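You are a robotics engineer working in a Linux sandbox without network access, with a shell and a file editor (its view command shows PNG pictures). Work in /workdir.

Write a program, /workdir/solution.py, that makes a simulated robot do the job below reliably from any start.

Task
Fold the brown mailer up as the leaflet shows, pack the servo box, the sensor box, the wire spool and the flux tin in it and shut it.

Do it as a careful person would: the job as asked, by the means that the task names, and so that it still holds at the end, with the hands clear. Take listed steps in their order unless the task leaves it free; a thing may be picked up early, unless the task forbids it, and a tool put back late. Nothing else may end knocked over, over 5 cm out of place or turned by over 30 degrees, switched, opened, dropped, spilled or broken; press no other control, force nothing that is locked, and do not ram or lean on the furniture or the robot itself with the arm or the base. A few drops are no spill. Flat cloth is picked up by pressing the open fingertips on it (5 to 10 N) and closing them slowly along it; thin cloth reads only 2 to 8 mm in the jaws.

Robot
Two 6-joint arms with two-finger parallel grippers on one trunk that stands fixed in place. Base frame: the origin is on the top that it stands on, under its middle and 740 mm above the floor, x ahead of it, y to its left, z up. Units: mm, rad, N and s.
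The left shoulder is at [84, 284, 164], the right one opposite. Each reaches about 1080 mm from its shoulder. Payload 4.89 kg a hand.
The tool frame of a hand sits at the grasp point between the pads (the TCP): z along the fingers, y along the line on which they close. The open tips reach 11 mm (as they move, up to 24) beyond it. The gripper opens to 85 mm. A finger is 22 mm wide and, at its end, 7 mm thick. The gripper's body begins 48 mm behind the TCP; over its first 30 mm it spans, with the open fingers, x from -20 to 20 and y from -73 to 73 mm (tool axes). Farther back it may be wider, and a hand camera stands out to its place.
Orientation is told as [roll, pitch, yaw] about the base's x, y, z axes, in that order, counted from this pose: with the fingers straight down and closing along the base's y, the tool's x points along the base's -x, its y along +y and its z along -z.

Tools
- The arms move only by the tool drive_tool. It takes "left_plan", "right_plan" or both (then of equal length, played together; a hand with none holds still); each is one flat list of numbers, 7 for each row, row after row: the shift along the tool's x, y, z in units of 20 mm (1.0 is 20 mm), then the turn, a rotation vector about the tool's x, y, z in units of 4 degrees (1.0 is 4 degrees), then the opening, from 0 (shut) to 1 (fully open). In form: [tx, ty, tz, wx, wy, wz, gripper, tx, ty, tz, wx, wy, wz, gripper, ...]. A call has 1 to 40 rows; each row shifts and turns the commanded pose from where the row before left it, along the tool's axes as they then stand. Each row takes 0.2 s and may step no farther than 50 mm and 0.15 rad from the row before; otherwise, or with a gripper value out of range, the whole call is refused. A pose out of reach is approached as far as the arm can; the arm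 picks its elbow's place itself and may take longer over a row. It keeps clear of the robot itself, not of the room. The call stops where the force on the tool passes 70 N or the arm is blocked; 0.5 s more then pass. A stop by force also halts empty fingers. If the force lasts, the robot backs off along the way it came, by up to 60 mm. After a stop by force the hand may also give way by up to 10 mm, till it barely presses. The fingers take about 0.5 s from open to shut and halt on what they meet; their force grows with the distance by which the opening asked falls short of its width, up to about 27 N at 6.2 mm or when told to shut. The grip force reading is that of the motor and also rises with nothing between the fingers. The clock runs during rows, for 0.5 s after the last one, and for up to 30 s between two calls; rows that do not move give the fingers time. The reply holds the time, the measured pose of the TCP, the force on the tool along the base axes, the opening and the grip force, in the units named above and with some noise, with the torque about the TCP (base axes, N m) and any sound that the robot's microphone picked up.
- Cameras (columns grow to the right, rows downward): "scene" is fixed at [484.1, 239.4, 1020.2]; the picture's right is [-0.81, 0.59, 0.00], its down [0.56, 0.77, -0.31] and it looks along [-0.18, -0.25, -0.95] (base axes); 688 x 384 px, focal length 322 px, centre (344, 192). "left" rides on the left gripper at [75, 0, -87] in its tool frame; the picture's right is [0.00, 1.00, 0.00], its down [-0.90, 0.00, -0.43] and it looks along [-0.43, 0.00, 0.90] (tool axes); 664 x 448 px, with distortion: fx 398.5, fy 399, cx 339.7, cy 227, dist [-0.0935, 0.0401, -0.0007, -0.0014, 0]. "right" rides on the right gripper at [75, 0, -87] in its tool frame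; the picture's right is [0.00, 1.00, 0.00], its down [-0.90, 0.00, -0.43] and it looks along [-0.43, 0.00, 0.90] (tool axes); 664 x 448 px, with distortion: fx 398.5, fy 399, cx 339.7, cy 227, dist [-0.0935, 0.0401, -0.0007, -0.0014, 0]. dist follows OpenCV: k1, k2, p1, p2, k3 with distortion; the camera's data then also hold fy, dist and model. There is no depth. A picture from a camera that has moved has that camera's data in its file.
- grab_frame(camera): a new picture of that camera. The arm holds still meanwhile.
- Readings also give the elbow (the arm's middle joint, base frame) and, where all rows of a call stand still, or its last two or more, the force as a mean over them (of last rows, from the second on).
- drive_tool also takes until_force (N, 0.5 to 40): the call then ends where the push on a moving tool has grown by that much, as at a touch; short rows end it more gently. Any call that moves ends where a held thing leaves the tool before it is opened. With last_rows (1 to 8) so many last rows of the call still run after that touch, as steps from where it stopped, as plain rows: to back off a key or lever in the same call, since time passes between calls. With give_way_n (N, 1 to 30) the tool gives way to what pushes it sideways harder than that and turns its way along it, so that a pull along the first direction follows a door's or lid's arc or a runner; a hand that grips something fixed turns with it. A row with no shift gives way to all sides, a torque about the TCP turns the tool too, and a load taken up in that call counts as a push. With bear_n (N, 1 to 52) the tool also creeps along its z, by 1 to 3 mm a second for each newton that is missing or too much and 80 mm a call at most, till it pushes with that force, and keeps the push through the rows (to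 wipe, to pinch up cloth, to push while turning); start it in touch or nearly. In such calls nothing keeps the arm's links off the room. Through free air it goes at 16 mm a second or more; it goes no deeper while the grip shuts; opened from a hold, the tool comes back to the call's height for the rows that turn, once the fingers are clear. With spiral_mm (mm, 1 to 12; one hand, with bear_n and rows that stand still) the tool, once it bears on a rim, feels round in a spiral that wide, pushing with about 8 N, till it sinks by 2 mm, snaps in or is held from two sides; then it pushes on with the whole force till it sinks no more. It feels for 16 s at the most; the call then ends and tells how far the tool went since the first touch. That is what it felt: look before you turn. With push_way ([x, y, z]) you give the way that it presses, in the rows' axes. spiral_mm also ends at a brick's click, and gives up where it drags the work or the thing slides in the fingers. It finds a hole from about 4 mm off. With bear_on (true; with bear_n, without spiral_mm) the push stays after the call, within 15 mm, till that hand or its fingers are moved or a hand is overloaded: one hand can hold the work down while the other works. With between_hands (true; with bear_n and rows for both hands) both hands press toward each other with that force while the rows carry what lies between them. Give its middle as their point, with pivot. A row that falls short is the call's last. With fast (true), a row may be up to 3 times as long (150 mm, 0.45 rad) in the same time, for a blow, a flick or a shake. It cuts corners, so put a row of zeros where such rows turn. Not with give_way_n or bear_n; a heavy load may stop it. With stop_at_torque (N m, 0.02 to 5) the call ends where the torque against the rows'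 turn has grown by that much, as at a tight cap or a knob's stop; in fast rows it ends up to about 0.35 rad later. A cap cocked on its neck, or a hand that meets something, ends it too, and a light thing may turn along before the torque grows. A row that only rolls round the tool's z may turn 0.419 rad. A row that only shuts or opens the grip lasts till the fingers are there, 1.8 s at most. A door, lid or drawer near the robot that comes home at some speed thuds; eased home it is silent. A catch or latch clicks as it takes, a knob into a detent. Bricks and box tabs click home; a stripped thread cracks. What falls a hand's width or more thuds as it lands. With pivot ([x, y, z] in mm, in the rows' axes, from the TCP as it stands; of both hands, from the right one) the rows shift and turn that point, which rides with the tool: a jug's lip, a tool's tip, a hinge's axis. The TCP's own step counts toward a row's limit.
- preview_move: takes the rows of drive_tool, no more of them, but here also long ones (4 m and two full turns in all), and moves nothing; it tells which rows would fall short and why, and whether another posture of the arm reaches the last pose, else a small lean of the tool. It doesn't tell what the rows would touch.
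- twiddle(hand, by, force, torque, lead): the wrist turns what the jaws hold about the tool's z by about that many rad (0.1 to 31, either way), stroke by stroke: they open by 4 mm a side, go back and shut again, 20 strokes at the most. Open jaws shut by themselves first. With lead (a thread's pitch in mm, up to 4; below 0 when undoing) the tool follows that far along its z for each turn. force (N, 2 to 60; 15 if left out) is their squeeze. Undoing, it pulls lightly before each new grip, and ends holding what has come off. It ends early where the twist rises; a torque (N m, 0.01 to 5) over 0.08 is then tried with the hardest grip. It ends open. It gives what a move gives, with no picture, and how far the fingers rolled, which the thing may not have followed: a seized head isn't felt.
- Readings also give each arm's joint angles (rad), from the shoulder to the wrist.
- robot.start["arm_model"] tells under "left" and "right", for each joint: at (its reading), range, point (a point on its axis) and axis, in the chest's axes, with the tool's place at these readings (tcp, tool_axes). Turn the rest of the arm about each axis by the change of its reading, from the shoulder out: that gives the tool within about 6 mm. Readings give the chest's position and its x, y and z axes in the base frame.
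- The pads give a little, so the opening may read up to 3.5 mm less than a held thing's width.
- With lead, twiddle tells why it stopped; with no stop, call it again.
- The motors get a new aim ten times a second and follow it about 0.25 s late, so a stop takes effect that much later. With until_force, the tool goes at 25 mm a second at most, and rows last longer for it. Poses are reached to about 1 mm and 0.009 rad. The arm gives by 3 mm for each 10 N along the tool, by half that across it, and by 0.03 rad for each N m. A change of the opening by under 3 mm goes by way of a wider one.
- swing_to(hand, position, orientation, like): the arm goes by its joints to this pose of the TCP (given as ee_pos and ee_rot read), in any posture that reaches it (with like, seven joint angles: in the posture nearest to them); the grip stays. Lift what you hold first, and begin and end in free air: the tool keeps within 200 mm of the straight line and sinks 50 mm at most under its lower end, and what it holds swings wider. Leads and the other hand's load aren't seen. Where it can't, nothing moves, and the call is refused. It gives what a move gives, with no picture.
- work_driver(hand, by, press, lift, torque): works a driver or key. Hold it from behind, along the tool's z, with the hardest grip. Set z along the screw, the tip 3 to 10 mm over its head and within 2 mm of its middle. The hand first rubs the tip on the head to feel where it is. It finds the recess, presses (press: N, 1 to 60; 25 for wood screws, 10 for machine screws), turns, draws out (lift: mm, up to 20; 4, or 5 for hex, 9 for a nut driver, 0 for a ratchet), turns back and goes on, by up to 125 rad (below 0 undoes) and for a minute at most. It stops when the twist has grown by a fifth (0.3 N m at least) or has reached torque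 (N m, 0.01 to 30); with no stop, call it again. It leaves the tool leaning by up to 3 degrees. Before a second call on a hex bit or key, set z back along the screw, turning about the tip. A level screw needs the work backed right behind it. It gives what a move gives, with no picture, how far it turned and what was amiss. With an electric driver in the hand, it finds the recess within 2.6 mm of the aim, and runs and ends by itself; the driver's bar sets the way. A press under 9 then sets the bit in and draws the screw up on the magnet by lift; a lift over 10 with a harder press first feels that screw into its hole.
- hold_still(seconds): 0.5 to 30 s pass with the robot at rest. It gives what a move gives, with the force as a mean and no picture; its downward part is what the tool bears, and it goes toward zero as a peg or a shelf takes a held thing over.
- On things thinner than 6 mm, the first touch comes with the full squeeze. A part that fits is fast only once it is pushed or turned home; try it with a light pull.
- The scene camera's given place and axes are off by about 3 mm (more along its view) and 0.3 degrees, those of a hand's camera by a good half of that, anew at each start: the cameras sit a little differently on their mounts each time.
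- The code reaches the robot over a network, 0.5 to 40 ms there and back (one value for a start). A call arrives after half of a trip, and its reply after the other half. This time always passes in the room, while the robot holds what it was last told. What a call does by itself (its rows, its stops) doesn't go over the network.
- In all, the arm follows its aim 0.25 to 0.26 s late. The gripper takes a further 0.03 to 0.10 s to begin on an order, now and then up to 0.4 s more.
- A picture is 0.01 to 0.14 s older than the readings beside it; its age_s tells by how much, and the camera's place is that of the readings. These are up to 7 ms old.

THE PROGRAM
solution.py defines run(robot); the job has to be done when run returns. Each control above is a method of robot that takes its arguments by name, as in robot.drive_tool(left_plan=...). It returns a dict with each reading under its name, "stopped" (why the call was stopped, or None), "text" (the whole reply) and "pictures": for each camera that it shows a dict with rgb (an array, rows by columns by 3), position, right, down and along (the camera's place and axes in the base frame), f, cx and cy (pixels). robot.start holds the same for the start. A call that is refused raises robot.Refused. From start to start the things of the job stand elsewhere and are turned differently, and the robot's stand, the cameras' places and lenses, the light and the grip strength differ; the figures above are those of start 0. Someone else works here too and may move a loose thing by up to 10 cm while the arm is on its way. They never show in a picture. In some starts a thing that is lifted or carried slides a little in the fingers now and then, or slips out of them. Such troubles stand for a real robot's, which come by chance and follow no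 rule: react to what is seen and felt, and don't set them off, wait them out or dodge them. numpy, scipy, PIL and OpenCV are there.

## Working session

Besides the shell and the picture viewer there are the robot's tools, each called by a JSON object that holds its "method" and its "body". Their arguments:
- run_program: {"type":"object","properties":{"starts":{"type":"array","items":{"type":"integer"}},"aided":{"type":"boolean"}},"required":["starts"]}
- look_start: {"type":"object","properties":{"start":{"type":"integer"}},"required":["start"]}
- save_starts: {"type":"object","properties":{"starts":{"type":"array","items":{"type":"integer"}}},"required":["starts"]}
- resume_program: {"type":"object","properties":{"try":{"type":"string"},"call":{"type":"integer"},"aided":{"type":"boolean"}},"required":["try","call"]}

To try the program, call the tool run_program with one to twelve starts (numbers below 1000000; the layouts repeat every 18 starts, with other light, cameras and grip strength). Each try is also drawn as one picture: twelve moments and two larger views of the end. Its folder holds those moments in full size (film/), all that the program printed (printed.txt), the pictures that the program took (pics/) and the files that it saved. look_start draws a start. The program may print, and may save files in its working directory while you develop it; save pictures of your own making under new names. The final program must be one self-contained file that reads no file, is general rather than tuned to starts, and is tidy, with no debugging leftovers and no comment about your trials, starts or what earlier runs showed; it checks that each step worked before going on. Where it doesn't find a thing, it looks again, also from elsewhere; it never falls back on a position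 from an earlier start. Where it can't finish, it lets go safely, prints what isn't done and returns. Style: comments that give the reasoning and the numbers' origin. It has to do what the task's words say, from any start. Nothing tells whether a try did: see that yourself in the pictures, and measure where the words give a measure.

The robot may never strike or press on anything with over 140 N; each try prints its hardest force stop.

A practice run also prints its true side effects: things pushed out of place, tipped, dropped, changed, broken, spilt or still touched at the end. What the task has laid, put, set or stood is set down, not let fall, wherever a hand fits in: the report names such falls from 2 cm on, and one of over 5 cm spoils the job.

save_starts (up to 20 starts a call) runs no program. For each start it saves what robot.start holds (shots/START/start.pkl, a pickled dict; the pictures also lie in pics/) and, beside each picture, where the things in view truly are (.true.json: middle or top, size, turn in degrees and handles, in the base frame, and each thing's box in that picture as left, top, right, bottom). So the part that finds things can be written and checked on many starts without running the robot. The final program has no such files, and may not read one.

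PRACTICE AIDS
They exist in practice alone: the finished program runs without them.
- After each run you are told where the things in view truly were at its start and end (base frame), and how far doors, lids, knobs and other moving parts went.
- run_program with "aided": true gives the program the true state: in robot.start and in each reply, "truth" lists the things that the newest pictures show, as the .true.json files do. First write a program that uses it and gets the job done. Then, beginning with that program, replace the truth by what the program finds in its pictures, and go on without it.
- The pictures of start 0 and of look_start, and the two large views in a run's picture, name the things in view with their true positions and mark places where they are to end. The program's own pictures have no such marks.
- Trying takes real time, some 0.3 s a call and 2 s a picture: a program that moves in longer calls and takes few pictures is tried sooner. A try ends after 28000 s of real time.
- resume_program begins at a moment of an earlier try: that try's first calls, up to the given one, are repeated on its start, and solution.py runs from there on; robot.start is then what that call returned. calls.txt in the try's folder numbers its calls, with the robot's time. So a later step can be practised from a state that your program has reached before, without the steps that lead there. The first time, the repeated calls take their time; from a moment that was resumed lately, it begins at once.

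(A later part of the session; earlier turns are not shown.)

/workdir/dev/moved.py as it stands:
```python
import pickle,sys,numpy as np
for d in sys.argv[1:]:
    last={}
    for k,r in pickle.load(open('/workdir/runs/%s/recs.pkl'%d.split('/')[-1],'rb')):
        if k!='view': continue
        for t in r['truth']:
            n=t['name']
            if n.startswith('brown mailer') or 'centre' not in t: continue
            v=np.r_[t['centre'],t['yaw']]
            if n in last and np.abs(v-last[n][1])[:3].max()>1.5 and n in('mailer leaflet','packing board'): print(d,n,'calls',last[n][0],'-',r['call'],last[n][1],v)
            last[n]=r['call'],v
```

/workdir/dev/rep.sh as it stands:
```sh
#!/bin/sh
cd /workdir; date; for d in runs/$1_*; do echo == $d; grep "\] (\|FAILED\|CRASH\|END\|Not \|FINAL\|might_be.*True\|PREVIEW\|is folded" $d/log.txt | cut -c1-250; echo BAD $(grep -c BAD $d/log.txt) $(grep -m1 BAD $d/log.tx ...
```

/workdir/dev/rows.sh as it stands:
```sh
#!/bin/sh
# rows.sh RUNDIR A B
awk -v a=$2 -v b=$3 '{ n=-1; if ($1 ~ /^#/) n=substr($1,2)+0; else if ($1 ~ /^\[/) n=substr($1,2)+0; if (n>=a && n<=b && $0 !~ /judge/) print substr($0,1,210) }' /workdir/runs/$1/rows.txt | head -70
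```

{"method": "run_program", "body": {"starts": [64,59,70,62,68,67], "aided": true}}

```text
start 64: the program ran to its end; ended at 1343 s after 650 calls; force stops 0; side effects: none; picture: runs/052_start64/film.png
truly, at the start (base frame, mm): brown mailer middle [21.0, -196.0, 2.0], turned -24.0 degrees; servo box middle [506.0, -485.0, 17.0], turned 91.0 degrees; brown mailer inside top [22.0, -192.0, 3.0], turned -24.0 degrees; sensor box middle [397.0, -389.0, 17.0], turned 81.0 degrees; wire spool middle [512.0, -395.0, 17.0], turned 87.0 degrees; flux tin middle [391.0, -479.0, 17.0], turned 107.0 degrees; mailer leaflet middle [341.0, 66.0, 133.0], turned -41.0 degrees; packing board middle [449.0, -437.0, 4.0], turned 87.0 degrees; brown mailer right inner wall middle [192.0, -271.0, 2.0], turned to 0.0 degrees (shut 90.0, open 0.0); brown mailer right wall top middle [163.0, -258.0, 2.0], turned to 0.0 degrees (shut 90.0, open 0.0); brown mailer right front ear middle [92.0, -319.0, 2.0], turned to -0.0 degrees (shut 90.0, open 0.0); brown mailer right outer wall middle [133.0, -245.0, 2.0], turned to -0.0 degrees (shut 90.0, open 0.0); brown mailer right lid wing middle [184.0, -81.0, 2.0], turned to 0.0 degrees (shut 90.0, open 0.0); brown mailer right back ear middle [160.0, -165.0, 2.0], turned to 0.0 degrees (shut 90.0, open 0.0); brown mailer tuck flap middle [121.0, 33.0, 2.0], turned to -0.0 degrees (shut 90.0, open 0.0)
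truly, at the end (base frame, mm): brown mailer middle [181.0, -147.0, 2.0], turned -3.0 degrees; brown mailer right wall top middle [271.0, -151.0, 60.0], turned to 90.4 degrees (shut 90.0, open 0.0); brown mailer lid middle [181.0, -143.0, 57.0], turned to 94.5 degrees (shut 90.0, open 0.0); brown mailer right lid wing middle [262.0, -147.0, 36.0], turned to 94.4 degrees (shut 90.0, open 0.0); brown mailer right inner wall middle [268.0, -151.0, 31.0], turned to 88.8 degrees (shut 90.0, open 0.0); brown mailer right outer wall middle [275.0, -151.0, 31.0], turned to 89.5 degrees (shut 90.0, open 0.0); brown mailer right back ear middle [273.0, -118.0, 30.0], turned to 89.5 degrees (shut 90.0, open 0.0); brown mailer left wall top middle [91.0, -143.0, 59.0], turned to 92.4 degrees (shut 90.0, open 0.0); brown mailer back wall middle [184.0, -89.0, 31.0], turned to 87.8 degrees (shut 90.0, open 0.0); brown mailer tuck flap middle [179.0, -199.0, 29.0], turned to 84.6 degrees (shut 90.0, open 0.0); brown mailer front wall middle [179.0, -203.0, 30.0], turned to 89.8 degrees (shut 90.0, open 0.0); brown mailer left lid wing middle [101.0, -139.0, 36.0], turned to 93.0 degrees (shut 90.0, open 0.0); brown mailer left outer wall middle [88.0, -143.0, 31.0], turned to 89.5 degrees (shut 90.0, open 0.0); brown mailer left inner wall middle [95.0, -143.0, 31.0], turned to 86.9 degrees (shut 90.0, open 0.0); brown mailer left back ear middle [93.0, -110.0, 30.0], turned to 89.5 degrees (shut 90.0, open 0.0); mailer leaflet middle [341.0, 66.0, 133.0], turned -41.0 degrees
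truly, parts that move: brown mailer right inner wall turns from 90 (shut) to 0 (open) degrees: 0 at the start, 0 to 109.6 on the way, 88.8 at the end; brown mailer right wall top turns from 90 (shut) to 0 (open) degrees: 0 at the start, 0 to 99.1 on the way, 90.4 at the end; brown mailer right front ear turns from 90 (shut) to 0 (open) degrees: -0 at the start, -27.9 to 151.5 on the way, 89.5 at the end; brown mailer right outer wall turns from 90 (shut) to 0 (open) degrees: -0 at the start, -0 to 90.3 on the way, 89.5 at the end; brown mailer right lid wing turns from 90 (shut) to 0 (open) degrees: 0 at the start, 0 to 158.7 on the way, 94.4 at the end; brown mailer right back ear turns from 90 (shut) to 0 (open) degrees: 0 at the start, -13.4 to 150.5 on the way, 89.5 at the end; brown mailer tuck flap turns from 90 (shut) to 0 (open) degrees: -0 at the start, -0 to 114.6 on the way, 84.6 at the end; brown mailer back wall turns from 90 (shut) to 0 (open) degrees: -0 at the start, -0 to 141.2 on the way, 87.8 at the end

start 59: the program ran to its end; ended at 1404 s after 714 calls; force stops 0; side effects: none; picture: runs/052_start59/film.png
truly, at the start (base frame, mm): brown mailer middle [302.0, -85.0, 2.0], turned 62.0 degrees; servo box middle [219.0, 314.0, 17.0], turned -6.0 degrees; brown mailer inside top [298.0, -83.0, 3.0], turned 62.0 degrees; sensor box middle [327.0, 413.0, 17.0], turned -16.0 degrees; wire spool middle [307.0, 299.0, 17.0], turned -10.0 degrees; flux tin middle [238.0, 428.0, 17.0], turned 10.0 degrees; brown mailer right front ear middle [430.0, -24.0, 2.0], turned to -0.0 degrees (shut 90.0, open 0.0); brown mailer right inner wall middle [390.0, 79.0, 2.0], turned to 0.0 degrees (shut 90.0, open 0.0); brown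 mailer right wall top middle [375.0, 51.0, 2.0], turned to 0.0 degrees (shut 90.0, open 0.0); brown mailer right outer wall middle [360.0, 23.0, 2.0], turned to -0.0 degrees (shut 90.0, open 0.0); brown mailer front wall middle [377.0, -126.0, 2.0], turned to 0.0 degrees (shut 90.0, open 0.0); packing board middle [273.0, 366.0, 4.0], turned -10.0 degrees; brown mailer right back ear middle [282.0, 56.0, 2.0], turned to 0.0 degrees (shut 90.0, open 0.0); brown mailer back wall middle [226.0, -45.0, 2.0], turned to -0.0 degrees (shut 90.0, open 0.0); brown mailer right lid wing middle [201.0, 86.0, 2.0], turned to 0.0 degrees (shut 90.0, open 0.0); brown mailer left front ear middle [322.0, -226.0, 2.0], turned to -0.0 degrees (shut 90.0, open 0.0)
truly, at the end (base frame, mm): brown mailer middle [267.0, -68.0, 2.0], turned -10.0 degrees; brown mailer right wall top middle [356.0, -83.0, 60.0], turned to 90.1 degrees (shut 90.0, open 0.0); brown mailer front wall middle [258.0, -123.0, 30.0], turned to 91.2 degrees (shut 90.0, open 0.0); brown mailer tuck flap middle [258.0, -118.0, 29.0], turned to 82.1 degrees (shut 90.0, open 0.0); brown mailer right outer wall middle [359.0, -84.0, 31.0], turned to 89.5 degrees (shut 90.0, open 0.0); brown mailer right lid wing middle [348.0, -76.0, 36.0], turned to 93.4 degrees (shut 90.0, open 0.0); brown mailer right inner wall middle [352.0, -83.0, 31.0], turned to 89.2 degrees (shut 90.0, open 0.0); brown mailer lid middle [268.0, -62.0, 57.0], turned to 96.9 degrees (shut 90.0, open 0.0); brown mailer right back ear middle [362.0, -50.0, 31.0], turned to 89.5 degrees (shut 90.0, open 0.0); brown mailer left wall top middle [178.0, -52.0, 59.0], turned to 93.3 degrees (shut 90.0, open 0.0); brown mailer back wall middle [277.0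, -10.0, 31.0], turned to 85.5 degrees (shut 90.0, open 0.0); brown mailer left inner wall middle [182.0, -53.0, 31.0], turned to 86.0 degrees (shut 90.0, open 0.0); brown mailer left outer wall middle [175.0, -51.0, 31.0], turned to 89.5 degrees (shut 90.0, open 0.0); brown mailer left back ear middle [184.0, -19.0, 31.0], turned to 89.5 degrees (shut 90.0, open 0.0)
truly, parts that move: brown mailer right front ear turns from 90 (shut) to 0 (open) degrees: -0 at the start, -27.9 to 150.2 on the way, 89.5 at the end; brown mailer right inner wall turns from 90 (shut) to 0 (open) degrees: 0 at the start, 0 to 109 on the way, 89.2 at the end; brown mailer right wall top turns from 90 (shut) to 0 (open) degrees: 0 at the start, 0 to 99.1 on the way, 90.1 at the end; brown mailer right outer wall turns from 90 (shut) to 0 (open) degrees: -0 at the start, -0 to 90.4 on the way, 89.5 at the end; brown mailer front wall turns from 90 (shut) to 0 (open) degrees: 0 at the start, 0 to 146.6 on the way, 91.2 at the end; brown mailer right back ear turns from 90 (shut) to 0 (open) degrees: 0 at the start, -16.5 to 148.9 on the way, 89.5 at the end; brown mailer back wall turns from 90 (shut) to 0 (open) degrees: -0 at the start, -0.1 to 142.2 on the way, 85.5 at the end; brown mailer right lid wing turns from 90 (shut) to 0 (open) degrees: 0 at the start, 0 to 157.3 on the way, 93.4 at the end

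start 70: the program ran to its end; ended at 1190 s after 597 calls; force stops 0; side effects: none; picture: runs/052_start70/film.png
truly, at the start (base frame, mm): brown mailer middle [149.0, -39.0, 2.0], turned -96.0 degrees; servo box middle [196.0, -413.0, 17.0], turned -25.0 degrees; brown mailer inside top [153.0, -40.0, 3.0], turned -96.0 degrees; sensor box middle [330.0, -356.0, 17.0], turned -35.0 degrees; wire spool middle [275.0, -456.0, 17.0], turned -29.0 degrees; flux tin middle [252.0, -312.0, 17.0], turned -9.0 degrees; mailer leaflet middle [527.0, 122.0, 133.0], turned -86.0 degrees; brown mailer tuck flap middle [397.0, -67.0, 2.0], turned to -0.0 degrees (shut 90.0, open 0.0); brown mailer lid middle [317.0, -58.0, 2.0], turned to -0.0 degrees (shut 90.0, open 0.0); brown mailer left lid wing middle [330.0, 44.0, 2.0], turned to 0.0 degrees (shut 90.0, open 0.0); brown mailer right lid wing middle [307.0, -161.0, 2.0], turned to 0.0 degrees (shut 90.0, open 0.0); packing board middle [264.0, -382.0, 4.0], turned -29.0 degrees; brown mailer back wall middle [234.0, -49.0, 2.0], turned to -0.0 degrees (shut 90.0, open 0.0); brown mailer left back ear middle [245.0, 65.0, 2.0], turned to 0.0 degrees (shut 90.0, open 0.0); brown mailer right back ear middle [220.0, -163.0, 2.0], turned to 0.0 degrees (shut 90.0, open 0.0); brown mailer left outer wall middle [163.0, 82.0, 2.0], turned to -0.0 degrees (shut 90.0, open 0.0)
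truly, at the end (base frame, mm): brown mailer middle [389.0, -147.0, 2.0], turned 158.0 degrees; servo box middle [193.0, -420.0, 17.0], turned -26.0 degrees; brown mailer inside top [388.0, -151.0, 3.0], turned 158.0 degrees; sensor box middle [330.0, -356.0, 17.0], turned -35.0 degrees; wire spool middle [275.0, -456.0, 17.0], turned -29.0 degrees; flux tin middle [252.0, -312.0, 17.0], turned -9.0 degrees; brown mailer tuck flap middle [343.0, -261.0, 178.0], turned to 22.5 degrees (shut 90.0, open 0.0); brown mailer left lid wing middle [451.0, -270.0, 107.0], turned to -0.8 degrees (shut 90.0, open 0.0); brown mailer lid middle [356.0, -230.0, 106.0], turned to -28.4 degrees (shut 90.0, open 0.0); brown mailer left wall top middle [473.0, -181.0, 59.0], turned to 92.0 degrees (shut 90.0, open 0.0); brown mailer right lid wing middle [260.0, -191.0, 107.0], turned to 0.2 degrees (shut 90.0, open 0.0); brown mailer left back ear middle [460.0, -212.0, 31.0], turned to 89.5 degrees (shut 90.0, open 0.0); brown mailer left outer wall middle [476.0, -183.0, 31.0], turned to 89.5 degrees (shut 90.0, open 0.0); brown mailer left inner wall middle [469.0, -180.0, 31.0], turned to 87.3 degrees (shut 90.0, open 0.0); brown mailer back wall middle [367.0, -201.0, 31.0], turned to 86.4 degrees (shut 90.0, open 0.0); brown mailer right wall top middle [306.0, -113.0, 59.0], turned to 91.2 degrees (shut 90.0, open 0.0)
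truly, parts that move: brown mailer tuck flap turns from 90 (shut) to 0 (open) degrees: -0 at the start, -0 to 55 on the way, 22.5 at the end; brown mailer lid turns from 90 (shut) to 0 (open) degrees: -0 at the start, -55.2 to 13.7 on the way, -28.4 at the end; brown mailer left lid wing turns from 90 (shut) to 0 (open) degrees: 0 at the start, -7.1 to 0.4 on the way, -0.8 at the end; brown mailer right lid wing turns from 90 (shut) to 0 (open) degrees: 0 at the start, 0 to 0.3 on the way, 0.2 at the end; brown mailer back wall turns from 90 (shut) to 0 (open) degrees: -0 at the start, -0.1 to 141.6 on the way, 86.4 at the end; brown mailer left back ear turns from 90 (shut) to 0 (open) degrees: 0 at the start, -14.2 to 149.7 on the way, 89.5 at the end; brown mailer right back ear turns from 90 (shut) to 0 (open) degrees: 0 at the start, -14.2 to 146.9 on the way, 89.5 at the end; brown mailer left outer wall turns from 90 (shut) to 0 (open) degrees: -0 at the start, -0 to 90.3 on the way, 89.5 at the end

start 62: the program ran to its end; ended at 1617 s after 778 calls; force stops 0; side effects: none; picture: runs/052_start62/film.png
truly, at the start (base frame, mm): brown mailer middle [13.0, -237.0, 2.0], turned 5.0 degrees; servo box middle [397.0, -625.0, 17.0], turned 28.0 degrees; brown mailer inside top [13.0, -233.0, 3.0], turned 5.0 degrees; sensor box middle [433.0, -483.0, 17.0], turned 18.0 degrees; wire spool middle [479.0, -589.0, 17.0], turned 24.0 degrees; flux tin middle [351.0, -520.0, 17.0], turned 44.0 degrees; mailer leaflet middle [367.0, 27.0, 133.0], turned -37.0 degrees; brown mailer right inner wall middle [199.0, -222.0, 2.0], turned to 0.0 degrees (shut 90.0, open 0.0); packing board middle [414.0, -552.0, 4.0], turned 24.0 degrees
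truly, at the end (base frame, mm): brown mailer middle [295.0, -192.0, 2.0], turned -7.0 degrees; brown mailer right wall top middle [385.0, -203.0, 59.0], turned to 94.5 degrees (shut 90.0, open 0.0); brown mailer lid middle [295.0, -191.0, 57.0], turned to 92.0 degrees (shut 90.0, open 0.0); brown mailer right lid wing middle [375.0, -200.0, 36.0], turned to 94.5 degrees (shut 90.0, open 0.0); brown mailer right outer wall middle [388.0, -203.0, 31.0], turned to 89.5 degrees (shut 90.0, open 0.0); brown mailer right inner wall middle [381.0, -202.0, 31.0], turned to 84.7 degrees (shut 90.0, open 0.0); brown mailer back wall middle [302.0, -136.0, 31.0], turned to 90.4 degrees (shut 90.0, open 0.0); brown mailer tuck flap middle [289.0, -245.0, 29.0], turned to 87.5 degrees (shut 90.0, open 0.0); brown mailer front wall middle [288.0, -248.0, 30.0], turned to 89.2 degrees (shut 90.0, open 0.0); brown mailer left wall top middle [206.0, -181.0, 60.0], turned to 90.5 degrees (shut 90.0, open 0.0); brown mailer left lid wing middle [215.0, -181.0, 36.0], turned to 93.7 degrees (shut 90.0, open 0.0); brown mailer left outer wall middle [202.0, -180.0, 31.0], turned to 89.5 degrees (shut 90.0, open 0.0); mailer leaflet middle [367.0, 27.0, 133.0], turned -37.0 degrees; brown mailer left inner wall middle [209.0, -181.0, 31.0], turned to 88.8 degrees (shut 90.0, open 0.0); packing board middle [414.0, -552.0, 4.0], turned 24.0 degrees
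truly, parts that move: brown mailer right inner wall turns from 90 (shut) to 0 (open) degrees: 0 at the start, 0 to 99.2 on the way, 84.7 at the end; brown mailer back wall turns from 90 (shut) to 0 (open) degrees: -0 at the start, -0 to 142.3 on the way, 90.4 at the end; brown mailer right back ear turns from 90 (shut) to 0 (open) degrees: 0 at the start, -15.7 to 149.9 on the way, 89.5 at the end; brown mailer right lid wing turns from 90 (shut) to 0 (open) degrees: 0 at the start, 0 to 158.8 on the way, 94.5 at the end; brown mailer right outer wall turns from 90 (shut) to 0 (open) degrees: -0 at the start, -0 to 90.3 on the way, 89.5 at the end; brown mailer lid turns from 90 (shut) to 0 (open) degrees: -0 at the start, -49.9 to 92 on the way, 92 at the end; brown mailer right wall top turns from 90 (shut) to 0 (open) degrees: 0 at the start, -0.1 to 98.9 on the way, 94.5 at the end; brown mailer tuck flap turns from 90 (shut) to 0 (open) degrees: -0 at the start, -0 to 117.1 on the way, 87.5 at the end

start 68: the program ran to its end; ended at 1494 s after 718 calls; force stops 0; side effects: none; picture: runs/052_start68/film.png
truly, at the start (base frame, mm): brown mailer middle [56.0, -205.0, 2.0], turned -65.0 degrees; servo box middle [420.0, -596.0, 17.0], turned 77.0 degrees; brown mailer inside top [60.0, -203.0, 3.0], turned -65.0 degrees; sensor box middle [336.0, -476.0, 17.0], turned 67.0 degrees; wire spool middle [446.0, -510.0, 17.0], turned 73.0 degrees; flux tin middle [310.0, -562.0, 17.0], turned 93.0 degrees; mailer leaflet middle [361.0, 45.0, 133.0], turned -56.0 degrees; brown mailer tuck flap middle [282.0, -99.0, 2.0], turned to -0.0 degrees (shut 90.0, open 0.0); brown mailer lid middle [210.0, -133.0, 2.0], turned to -0.0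 degrees (shut 90.0, open 0.0); brown mailer right lid wing middle [254.0, -226.0, 2.0], turned to 0.0 degrees (shut 90.0, open 0.0); brown mailer left lid wing middle [167.0, -39.0, 2.0], turned to 0.0 degrees (shut 90.0, open 0.0); brown mailer back wall middle [134.0, -169.0, 2.0], turned to -0.0 degrees (shut 90.0, open 0.0); packing board middle [376.0, -535.0, 4.0], turned 73.0 degrees; brown mailer right back ear middle [181.0, -273.0, 2.0], turned to 0.0 degrees (shut 90.0, open 0.0); brown mailer left back ear middle [84.0, -65.0, 2.0], turned to 0.0 degrees (shut 90.0, open 0.0)
truly, at the end (base frame, mm): brown mailer middle [193.0, -118.0, 2.0], turned -78.0 degrees; brown mailer front wall middle [138.0, -129.0, 30.0], turned to 90.0 degrees (shut 90.0, open 0.0); brown mailer tuck flap middle [141.0, -129.0, 29.0], turned to 87.4 degrees (shut 90.0, open 0.0); brown mailer lid middle [194.0, -117.0, 57.0], turned to 92.1 degrees (shut 90.0, open 0.0); mailer leaflet middle [361.0, 45.0, 133.0], turned -56.0 degrees; brown mailer right wall top middle [212.0, -206.0, 59.0], turned to 92.2 degrees (shut 90.0, open 0.0); brown mailer left wall top middle [174.0, -29.0, 60.0], turned to 89.4 degrees (shut 90.0, open 0.0); brown mailer right lid wing middle [211.0, -196.0, 36.0], turned to 93.6 degrees (shut 90.0, open 0.0); brown mailer right inner wall middle [211.0, -202.0, 31.0], turned to 87.1 degrees (shut 90.0, open 0.0); brown mailer left lid wing middle [178.0, -39.0, 36.0], turned to 93.4 degrees (shut 90.0, open 0.0); brown mailer right outer wall middle [213.0, -209.0, 31.0], turned to 89.5 degrees (shut 90.0, open 0.0); brown mailer left inner wall middle [175.0, -33.0, 31.0], turned to 89.9 degrees (shut 90.0, open 0.0); brown mailer left outer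 wall middle [174.0, -26.0, 31.0], turned to 89.5 degrees (shut 90.0, open 0.0); brown mailer back wall middle [248.0, -106.0, 31.0], turned to 90.3 degrees (shut 90.0, open 0.0)
truly, parts that move: brown mailer tuck flap turns from 90 (shut) to 0 (open) degrees: -0 at the start, -0 to 122 on the way, 87.4 at the end; brown mailer lid turns from 90 (shut) to 0 (open) degrees: -0 at the start, -48.1 to 92.1 on the way, 92.1 at the end; brown mailer right lid wing turns from 90 (shut) to 0 (open) degrees: 0 at the start, 0 to 157.4 on the way, 93.6 at the end; brown mailer left lid wing turns from 90 (shut) to 0 (open) degrees: 0 at the start, 0 to 157 on the way, 93.4 at the end; brown mailer back wall turns from 90 (shut) to 0 (open) degrees: -0 at the start, -0.1 to 139.2 on the way, 90.3 at the end; brown mailer right back ear turns from 90 (shut) to 0 (open) degrees: 0 at the start, -9 to 149.2 on the way, 89.5 at the end; brown mailer left back ear turns from 90 (shut) to 0 (open) degrees: 0 at the start, -9 to 148 on the way, 89.5 at the end; brown mailer right inner wall turns from 90 (shut) to 0 (open) degrees: 0 at the start, 0 to 107.6 on the way, 87.1 at the end

start 67: the simulator could not run this start; take another
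```

```bash
cd /workdir; dev/rep.sh 052
```

```text
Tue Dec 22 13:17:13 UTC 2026
== runs/052_start59
[53 t126] (the mailer does not look as it did)
[128 t267] (the mailer does not look as it did)
[315 t679] (the hands find no way to raise the left side)
[404 t832]   brought out [327.4 409.5 -15.9] [292.  386.2 -22.5] ('right', (-90, 15, 50), 70)
[418 t862] (the right arm cannot make way)
[571 t1151]     might_be [ True  True  True] calls 6
[605 t1211]     might_be [ True  True  True] calls 6
[636 t1266]     might_be [ True  True  True] calls 6
[668 t1324]     might_be [ True  True  True] calls 6
[714 t1404] FINAL front=91 back=85 lid=96 tuck=82 fe+=89 be+=89 w+=93 o+=89 t+=90 i+=89 fe-=89 be-=89 w-=92 o-=89 t-=93 i-=86
[714 t1404] The mailer is folded, packed and shut.
[714 t1404] END cpu 41 real 910 1981 2
BAD 0
      5 tuck the lid in
== runs/052_start62
[162 t319] (the mailer does not look as it did)
[241 t491] (the hands find no way to fold the back wall)
[246 t504] (the hands find no way to fold the back wall)
[254 t534] (the hands find no way to fold the back wall)
[257 t538] (the hands find no way to fold the back wall)
[265 t566] (the hands find no way to fold the back wall)
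[268 t570] (the hands find no way to fold the back wall)
[276 t595] (the hands find no way to fold the back wall)
[279 t601] (the hands find no way to fold the back wall)
[624 t1333]   brought out [ 481.  -588.4    0. ] [ 457.6 -558.    -8.9] ('right', (100, 15, 38), 58)
[778 t1617] FINAL front=89 back=90 lid=92 tuck=87 fe+=89 be+=89 w+=94 o+=89 t+=94 i+=84 fe-=89 be-=89 w-=93 o-=89 t-=90 i-=88
[778 t1617] The mailer is folded, packed and shut.
[778 t1617] END cpu 89 real 1111 1971 2
BAD 32 [88 t173] look err [0.2 0.9 0.1] back=-0(-11) lid=0(+17) BAD
      4 fold the back wall
      3 raise the left side
== runs/052_start64
[28 t86] (the mailer does not look as it did)
[68 t163] (the mailer does not look as it did)
[376 t840] (the mailer does not look as it did)
[603 t1264] (the right hand met nothing to press on)
[650 t1343] FINAL front=89 back=87 lid=94 tuck=84 fe+=89 be+=89 w+=94 o+=89 t+=90 i+=88 fe-=89 be-=89 w-=93 o-=89 t-=92 i-=86
[650 t1343] The mailer is folded, packed and shut.
[650 t1343] END cpu 40 real 841 1967 2
BAD 2 [68 t163] glance m0.52 s0.11 moved [0. 0. 0.] err [ 1.5 -3.8 -0.8] front=29(+9) BAD
== runs/052_start68
[53 t133] (the mailer does not look as it did)
[154 t330] (the mailer does not look as it did)
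[193 t410] (the mailer does not look as it did)
[224 t492] (the right arm fell short)
[482 t1038] (the servo box was not found)
[671 t1407]     might_be [ True  True  True] calls 6
[718 t1494] FINAL front=90 back=90 lid=92 tuck=87 fe+=89 be+=89 w+=93 o+=89 t+=92 i+=87 fe-=89 be-=89 w-=93 o-=89 t-=89 i-=89
[718 t1494] The mailer is folded, packed and shut.
[718 t1494] END cpu 53 real 948 1990 2
BAD 7 [254 t564] glance m0.86 s0.01 moved [-0.5 0.3 0.1] err [-0.8 0.3 0.1] fe+=13(-25) be-=86(+5) BAD
      2 tuck the lid in
== runs/052_start70
[413 t869] (something is in the way of the servo box)
[428 t896] (the right arm fell short)
[463 t959] (something is in the way of the servo box)
[478 t985] (the right arm fell short)
[491 t1009] (no hand gets at the servo box)
[516 t1052] (the right arm fell short)
[527 t1070] (no hand gets at the servo box)
[533 t1079] (no hand gets at the servo box)
[553 t1114] (no hand gets at the servo box)
[559 t1121] (no hand gets at the servo box)
[568 t1137] (no hand gets at the servo box)
[592 t1178] (the left arm fell short)
[597 t1190] Not finished: the servo box does not get to its place.
[597 t1190] Not packed: servo box, sensor box, wire spool, flux tin
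[597 t1190] END cpu 51 real 699 1999 2
BAD 5 [386 t821] look err [-0.1 8. 0.4] front=90(-5) back=86(+3) o+=90(+0) t+=91(-1) i+=88(+2) BAD
```

```bash
cd /workdir; sed -n '/pack the servo/,$p' runs/052_start70/log.txt | grep -v judge | cut -c1-180 | head -24; dev/rows.sh 052_start70 401 430 | cut -c1-190
```

```text
[386 t821] pack the servo box
[386 t821]   slide left clamp [334.9 275.1 -82.6] [306.9  -4.9  -7.6] 11
[389 t828]     glance m0.94 s0.00 moved [-1.3  1.5  0. ] err [-1.8  6.9  0.4] front=90(-6) BAD
[400 t847]     things 400 right serv [2.1 6.5 0.1 0. ] sens [-0.8 -1.2  0.2 -0.5] wire MISSED flux [-1.8 -1.3  0.  -0.5]
[403 t854]     things 403 right serv [-0.2 -0.5 -0.8  0. ]
[413 t869] (something is in the way of the servo box)
[420 t883]     look err [1.1 5.9 0.6] front=90(-6) BAD
[422 t886]     things 422 right serv [-1.3 -0.8  0.2  0. ] sens MISSED wire [-0.3 -1.4  0.   0. ] flux MISSED
[424 t889]     things 424 right serv MISSED sens [-1.  -0.8 -1.  -0.5] wire [-2.  -1.1  0.   0. ] flux MISSED
[426 t893]     things 426 right serv [-0.8 -0.6  0.2  0. ]
[428 t896] (the right arm fell short)
[435 t911]     look err [1.5 2.4 0.6]  
[437 t914]     things 437 right serv [-1.6 -1.1  0.2  0. ] sens MISSED wire [-0.6 -2.7  0.   0. ] flux [-1.3 -1.4  0.  -0.5]
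[437 t914]   slide left clamp [311.8  -2.8  -7.4] [ 423.8 -226.8  337.6] 9
[440 t922]     glance m0.99 s0.00 moved [-1.   0.2  0.2] err [0.5 2.5 0.8]  
[451 t938]     things 451 left serv MISSED sens [ 1.   0.   0.2 -0.5] wire [-0.7 -1.7  0.   0. ] flux [ 0.1 -0.7  0.  -0.5]
[454 t946]     things 454 right serv [-0.6 -0.5  0.2  0. ]
[463 t959] (something is in the way of the servo box)
[470 t974]     look err [-0.5  4.3 -0.3]  BAD
[472 t976]     things 472 right serv [-1.1 -0.6  0.2  0. ] sens MISSED wire [-0.4 -1.   0.   0. ] flux MISSED
[474 t979]     things 474 right serv MISSED sens [-1.1 -1.1 -1.  -0.5] wire [-2.1 -1.1  0.   0. ] flux MISSED
[476 t983]     things 476 right serv [-0.2 -0.8  0.2  0. ]
[478 t985] (the right arm fell short)
[485 t998]     look err [ 0.2 -1.5 -0.7]  
 #401 l t849 [ -8.   -2.1 168.6] F [ 0.6  0.2 -0.5] w25.8  H [-0.1 -0.2 -0.5] [3.  0.3] -0   
 #402 r t854 [ -30.8 -338.3  106.2] F [-0.  0. -0.] w72.3  H [-0.4 -0.5  0.1] [3.  0.3] -0   
[403 t854]     things 403 right serv [-0.2 -0.5 -0.8  0. ]
 #404 r t855 [ -47.6 -389.8   60. ] F [-0.5 -0.8 -0.9] w72.3  H [-0.8  0.6  0. ] [3.  0.3] -0   
 #405 r t857 [ -51.1 -408.7   39.9] F [ 0.9  0.9 -0.3] w72.3  H [-0.   0.1  0.1] [3.  0.3] -0   
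 #406 r t859 [ -51.3 -409.    40.4] F [-0.2  0.3  0.4] w51.2  H [ 0.   0.  -0.2] [3.  0.3] -0   
 #407 r t860 [ -52.1 -409.    50.1] F [-0.7  0.1 -0.7] w51.2  H [ 0.6 -0.5  0. ] [3.  0.3] -0   
 #408 r t861 [ -37.8 -369.2   92. ] F [ 0.6  0.2 -0.9] w51.2  H [ 0.8 -0.4  0.1] [3.  0.3] -0   
 #409 r t863 [  46.3 -273.9  103. ] F [ 0.1  0.2 -0.5] w51.2  H [ 0.6 -0.2  0.1] [3.  0.3] -0   
 #410 r t865 [  -3.  -293.8   68. ] F [-0.7 -0.4 -0.2] w51.2  H [-0.2 -0.4 -0.4] [3.  0.3] -0   
 #411 r t866 [  -3.9 -293.1   57.4] F [0.2 1.1 1.1] w51.2  H [-0.5 -0.3 -0.8] [3.  0.3] -0  stopped in row 5 (right hand): the force on the tool changed by as much as was asked; the commande
 #412 l t867 [ -8.7  -0.8 169.6] F [ 0.  -0.1 -1.4] w25.8  H [-0.3 -0.   1. ] [3.  0.3] -0   
 #413 r t869 [  -3.7 -292.6  117.4] F [ 0.3  0.2 -1. ] w51.2  H [0.4 0.2 0. ] [3.  0.3] -0   
[413 t869] (something is in the way of the servo box)
 #414 r t871 [ -36.6 -362.    97.4] F [-0.  -0.1 -0.2] w51.2  H [-0.1 -0.3 -0.2] [3.  0.3] -0   
 #415 r t873 [ -53.9 -412.    61.5] F [-0.5  0.7  0.1] w51.2  H [ 0.9 -0.3  0.7] [3.  0.3] -0   
 #416 r t875 [ -53.6 -412.7   40.6] F [ 0.5 -0.3  0. ] w51.2  H [-0.3 -1.1  0. ] [3.  0.3] -0  stopped in row 10 (right hand): the force on the tool changed by as much as was asked; the comm
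 #417 r t876 [ -54.3 -412.6   40.4] F [0.3 0.2 0.1] w71.9  H [ 0.8  0.4 -0.3] [3.  0.3] -0   
 #418 r t879 [ -32.7 -345.4  105.8] F [-0.2  0.2  0.1] w71.9  H [-2.   0.9 -0.3] [3.  0.3] -0   
 #419 l t883 [ 38.3 117.4 322.2] F [-0.   0.3  0.3] w25.8  H [ 0.8 -0.4  0.5] [3.  0.3] -0   
[420 t883]     look err [1.1 5.9 0.6] front=90(-6) BAD
 #421 r t886 [ -38.1 -368.9  335.7] F [-0.7  0.3  0.8] w71.9  H [-0.6  0.5 -0.1] [-1.2 -5.9] -1   
[422 t886]     things 422 right serv [-1.3 -0.8  0.2  0. ] sens MISSED wire [-0.3 -1.4  0.   0. ] flux MISSED
 #423 r t889 [  74.9 -362.9  342.9] F [0.2 0.2 0. ] w71.9  H [-0.2 -0.9  0.5] [-1.2 -5.9] -1   
[424 t889]     things 424 right serv MISSED sens [-1.  -0.8 -1.  -0.5] wire [-2.  -1.1  0.   0. ] flux MISSED
 #425 r t893 [ -41.  -357.5  107.2] F [ 0.2  0.2 -0.2] w71.9  H [ 0.1  0.4 -0.1] [-1.2 -5.9] -1   
[426 t893]     things 426 right serv [-0.8 -0.6  0.2  0. ]
 #427 r t894 [ -54.6 -400.2   59. ] F [-0.5  1.3 -0.5] w71.9  H [0.1 0.4 0.5] [-1.2 -5.9] -1   
 #428 r t896 [ -57.9 -414.4   46.2] F [ 0.2 -0.1  0.1] w71.9  H [ 0.5 -0.5 -0.1] [-1.2 -5.9] -1   
[428 t896] (the right arm fell short)
 #429 r t897 [ -54.2 -403.9   59.2] F [ 0.   0.4 -0.7] w71.9  H [-0.2  0.6 -0.2] [-1.2 -5.9] -1   
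 #430 r t899 [ -40.4 -361.2  112.2] F [ 0.1 -0.7 -0.4] w71.9  H [ 0.3 -0.2 -0.7] [-1.2 -5.9] -1   
```

```bash
cd /workdir; dev/rows.sh 052_start59 548 566 | cut -c1-210;  dev/rows.sh 052_start59 683 700 | cut -c1-210
```

```text
 #548 r t1102 [  0.3 136.1 224. ] F [ 1.   0.1 -0.5] w46.4  H [ 3.3  1.9 33.2] [-0.1  1.7] -1   
 #549 r t1111 [ -0.5 -11.2 122.3] F [ 0.7 -1.5  2.9] w46.7 front=89 lid=49 tuck=115 w-=92 H [ 4.4  2.  33.7] [-0.1  1.7] -1   
 #550 r t1112 [ -0.5 -11.2 122.3] F [ 1.5 -1.1  2.8] w46.7  H [ 3.1  1.8 33.3] [-0.1  1.7] -1   
 #551 r t1115 [  0.3 -25.3 100. ] F [-0.3  0.7  1.6] w47.2 lid=64 H [ 3.4  1.8 32.1] [-1.1  1.5] -1   
 #552 r t1117 [  0.1 -47.9 108.8] F [0.2 0.  1. ] w46.6 tuck=83 H [ 6.8  0.8 29. ] [-1.1  1.5] -1   
 #553 r t1120 [ -0.3 -55.7  79.1] F [-2.5 -3.9 18. ] w46.6 front=89 lid=86 tuck=51 H [1.8 1.3 6.1] [-1.1  1.5] -1  stopped in row 15 (right hand): the force on the tool changed by as much as was asked; the comm
 #554 l t1122 [109.5  -0.5  67.8] F [ 5.6  1.7 37.9] w68.6  H [-0.4 -0.7  3.6] [-1.1  1.5] -1   
 #555 r t1123 [ -0.3 -56.   78.2] F [-0.9 -1.9  8.5] w46.9 tuck=49 H [ 6.6  2.  36.9] [-1.1  1.5] -1   
 #556 r t1124 [ -0.4 -56.1  78.1] F [-1.6 -1.5  9.9] w46.9  H [ 5.1  0.8 37.8] [-1.1  1.5] -1   
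 #557 r t1125 [ -0.4 -55.8  78. ] F [-2.  -4.6 12.7] w47.1  H [ 7.3  2.4 37.8] [-1.1  1.5] -1   
 #558 r t1138 [ -0.6 -55.8  77.8] F [-2.3 -3.4 12.4] w47.1  H [ 6.1  2.1 36.3] [-1.1  1.5] -1   
 #559 r t1139 [ -0.4 -55.   78.6] F [0.6 0.9 2. ] w45.9  H [ 2.4 -0.6  7.7] [-1.1  1.5] -1  stopped in row 5 (right hand): the held thing left the tool; the commanded pose is now the measured one 
 #560 l t1141 [109.1   0.1  68.3] F [ 5.3  1.1 37.3] w68.0 tuck=52 H [-0.2 -0.2  1.5] [-1.1  1.5] -1   
 #561 r t1142 [ -0.4 -55.2  83. ] F [-0.1  0.7  0.9] w45.9 lid=83 tuck=54 H [ 6.   0.9 36.6] [-1.1  1.5] -1   
 #562 r t1143 [  0.3 -56.2 140.4] F [-0.2 -0.4 -0.4] w45.9 lid=53 tuck=59 H [ 6.   1.  37.2] [-1.1  1.5] -1   
 #563 l t1145 [104.    1.4  72. ] F [-0.6  0.6 -0.2] w64.2 lid=53 H [ 0.4  0.3 -0.9] [-6.2  1.7] 0  stopped in row 7 (left hand): the held thing left the tool; the commanded pose is now the measured one 
 #564 l t1146 [105.8  -0.4  82. ] F [ 0.3 -0.1  0.6] w64.2  H [ 1.1  0.1 -0.6] [-6.2  1.7] 0   
 #565 l t1147 [150.7   0.7 159.6] F [-0.6  0.4  0.5] w64.2  H [-0.8 -0.3  0.4] [-6.2  1.7] 0   
 #566 l t1148 [112.9  18.9 246.4] F [-0.4  0.1  0.3] w64.2  H [ 0.1 -0.4 -0.4] [-6.2  1.7] 0   
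 #683 r t1348 [  3.1 -11.8 122.2] F [ 1.5 -2.1  1.4] w46.4 lid=55 tuck=114 w+=93 H [ 0.3  0.5 32.2] [2.2 1.5] -0   
 #684 r t1349 [  3.1 -11.8 122.2] F [ 0.6 -2.2  1. ] w46.4  H [ 1.6  1.7 32.6] [2.2 1.5] -0   
 #685 r t1352 [  6.3 -25.8  98.4] F [-1.4 -2.4  0.5] w46.4 lid=70 H [ 0.4  1.5 32.2] [2.2 1.5] -0   
 #686 r t1354 [ -4.3 -47.  108.2] F [-0.7  0.6 -0.8] w46.3 lid=70 tuck=99 H [ 1.2  1.  31.7] [2.2 1.5] -0   
 #687 r t1357 [ -4.7 -55.2  74.2] F [-0.5 -0.6  1.1] w46.3 lid=94 tuck=84 H [ 0.5  0.8 31.6] [2.2 1.5] -0   
 #688 r t1358 [ -5.1 -54.6  71.7] F [-0.6  0.2  1.2] w46.3 lid=96 tuck=82 H [ 1.6  1.5 30.7] [2.2 1.5] -0   
 #689 r t1360 [ -4.7 -54.2  70.3] F [-0.3 -0.1  3.3] w46.2 lid=96 tuck=82 H [ 1.6  0.5 31.4] [2.2 1.5] -0   
 #690 r t1361 [ -4.5 -54.1  70. ] F [-2.9 -2.1  9.2] w46.2  H [ 1.8  1.2 32. ] [2.2 1.5] -0   
 #691 r t1362 [ -4.5 -53.8  69.8] F [-4.1 -2.  12.2] w46.8  H [ 1.2  0.7 30.4] [2.2 1.5] -0   
 #692 r t1375 [ -4.2 -53.8  69.8] F [-3.4 -2.  11.8] w46.8  H [ 0.7  0.9 31. ] [2.2 1.5] -0   
 #693 r t1376 [ -5.4 -54.3  74.1] F [ 0.1 -0.1 -0.2] w45.9  H [ 0.9  0.7 31.1] [2.2 1.5] -0   
 #694 r t1378 [ -5.4 -54.3 141.5] F [0.4 1.5 0.3] w45.9 back=85 H [ 0.7  1.2 31.8] [2.2 1.5] -0   
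 #695 l t1380 [105.8  16.   77.6] F [ 0.7 -0.3 -0.1] w64.1  H [-0.2 -1.3  0.4] [1.2 1.3] -0  stopped in row 6 (left hand): the held thing left the tool; the commanded pose is now the measured one 
 #696 l t1380 [105.4  16.   82.6] F [-0.1 -0.2  0.5] w64.1  H [ 0.5 -0.4  0.2] [1.2 1.3] -0   
 #697 l t1382 [139.   14.9 168. ] F [ 0.2 -0.1 -0.2] w64.1  H [ 0.2  0.5 -1. ] [1.2 1.3] -0   
 #698 l t1383 [111.3  18.6 247.7] F [-0.4  0.1  0.6] w64.1  H [-0.2 -0.  -0.3] [1.2 1.3] -0   
[699 t1383]     might_be [False False False] calls 2
 #700 r t1388 [ 110.5 -146.8  263.7] F [ 0.  -0.3  0.1] w45.9  H [-0.5 -0.9  0.3] [1.2 1.3] -0   
```

```bash
cd /workdir; wc -l src/*.py; ls runs | tail -12; df -h /workdir | tail -1
```

```text
    72 src/10_math.py
   144 src/20_arm.py
   161 src/30_mailer.py
   188 src/40_plan.py
   117 src/50_robot.py
    95 src/52_view.py
   147 src/54_room.py
   321 src/56_fit.py
   102 src/58_things.py
   629 src/60_moves.py
    83 src/65_places.py
   111 src/70_bench.py
   266 src/72_look.py
   423 src/74_work.py
   289 src/80_job.py
  3148 total
049_start3
050_start56
050_start65
051_start64
051_start69
051_start73
051_start83
052_start59
052_start62
052_start64
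052_start68
052_start70
/dev/vda        252G  2.0G   80G   3% /
```

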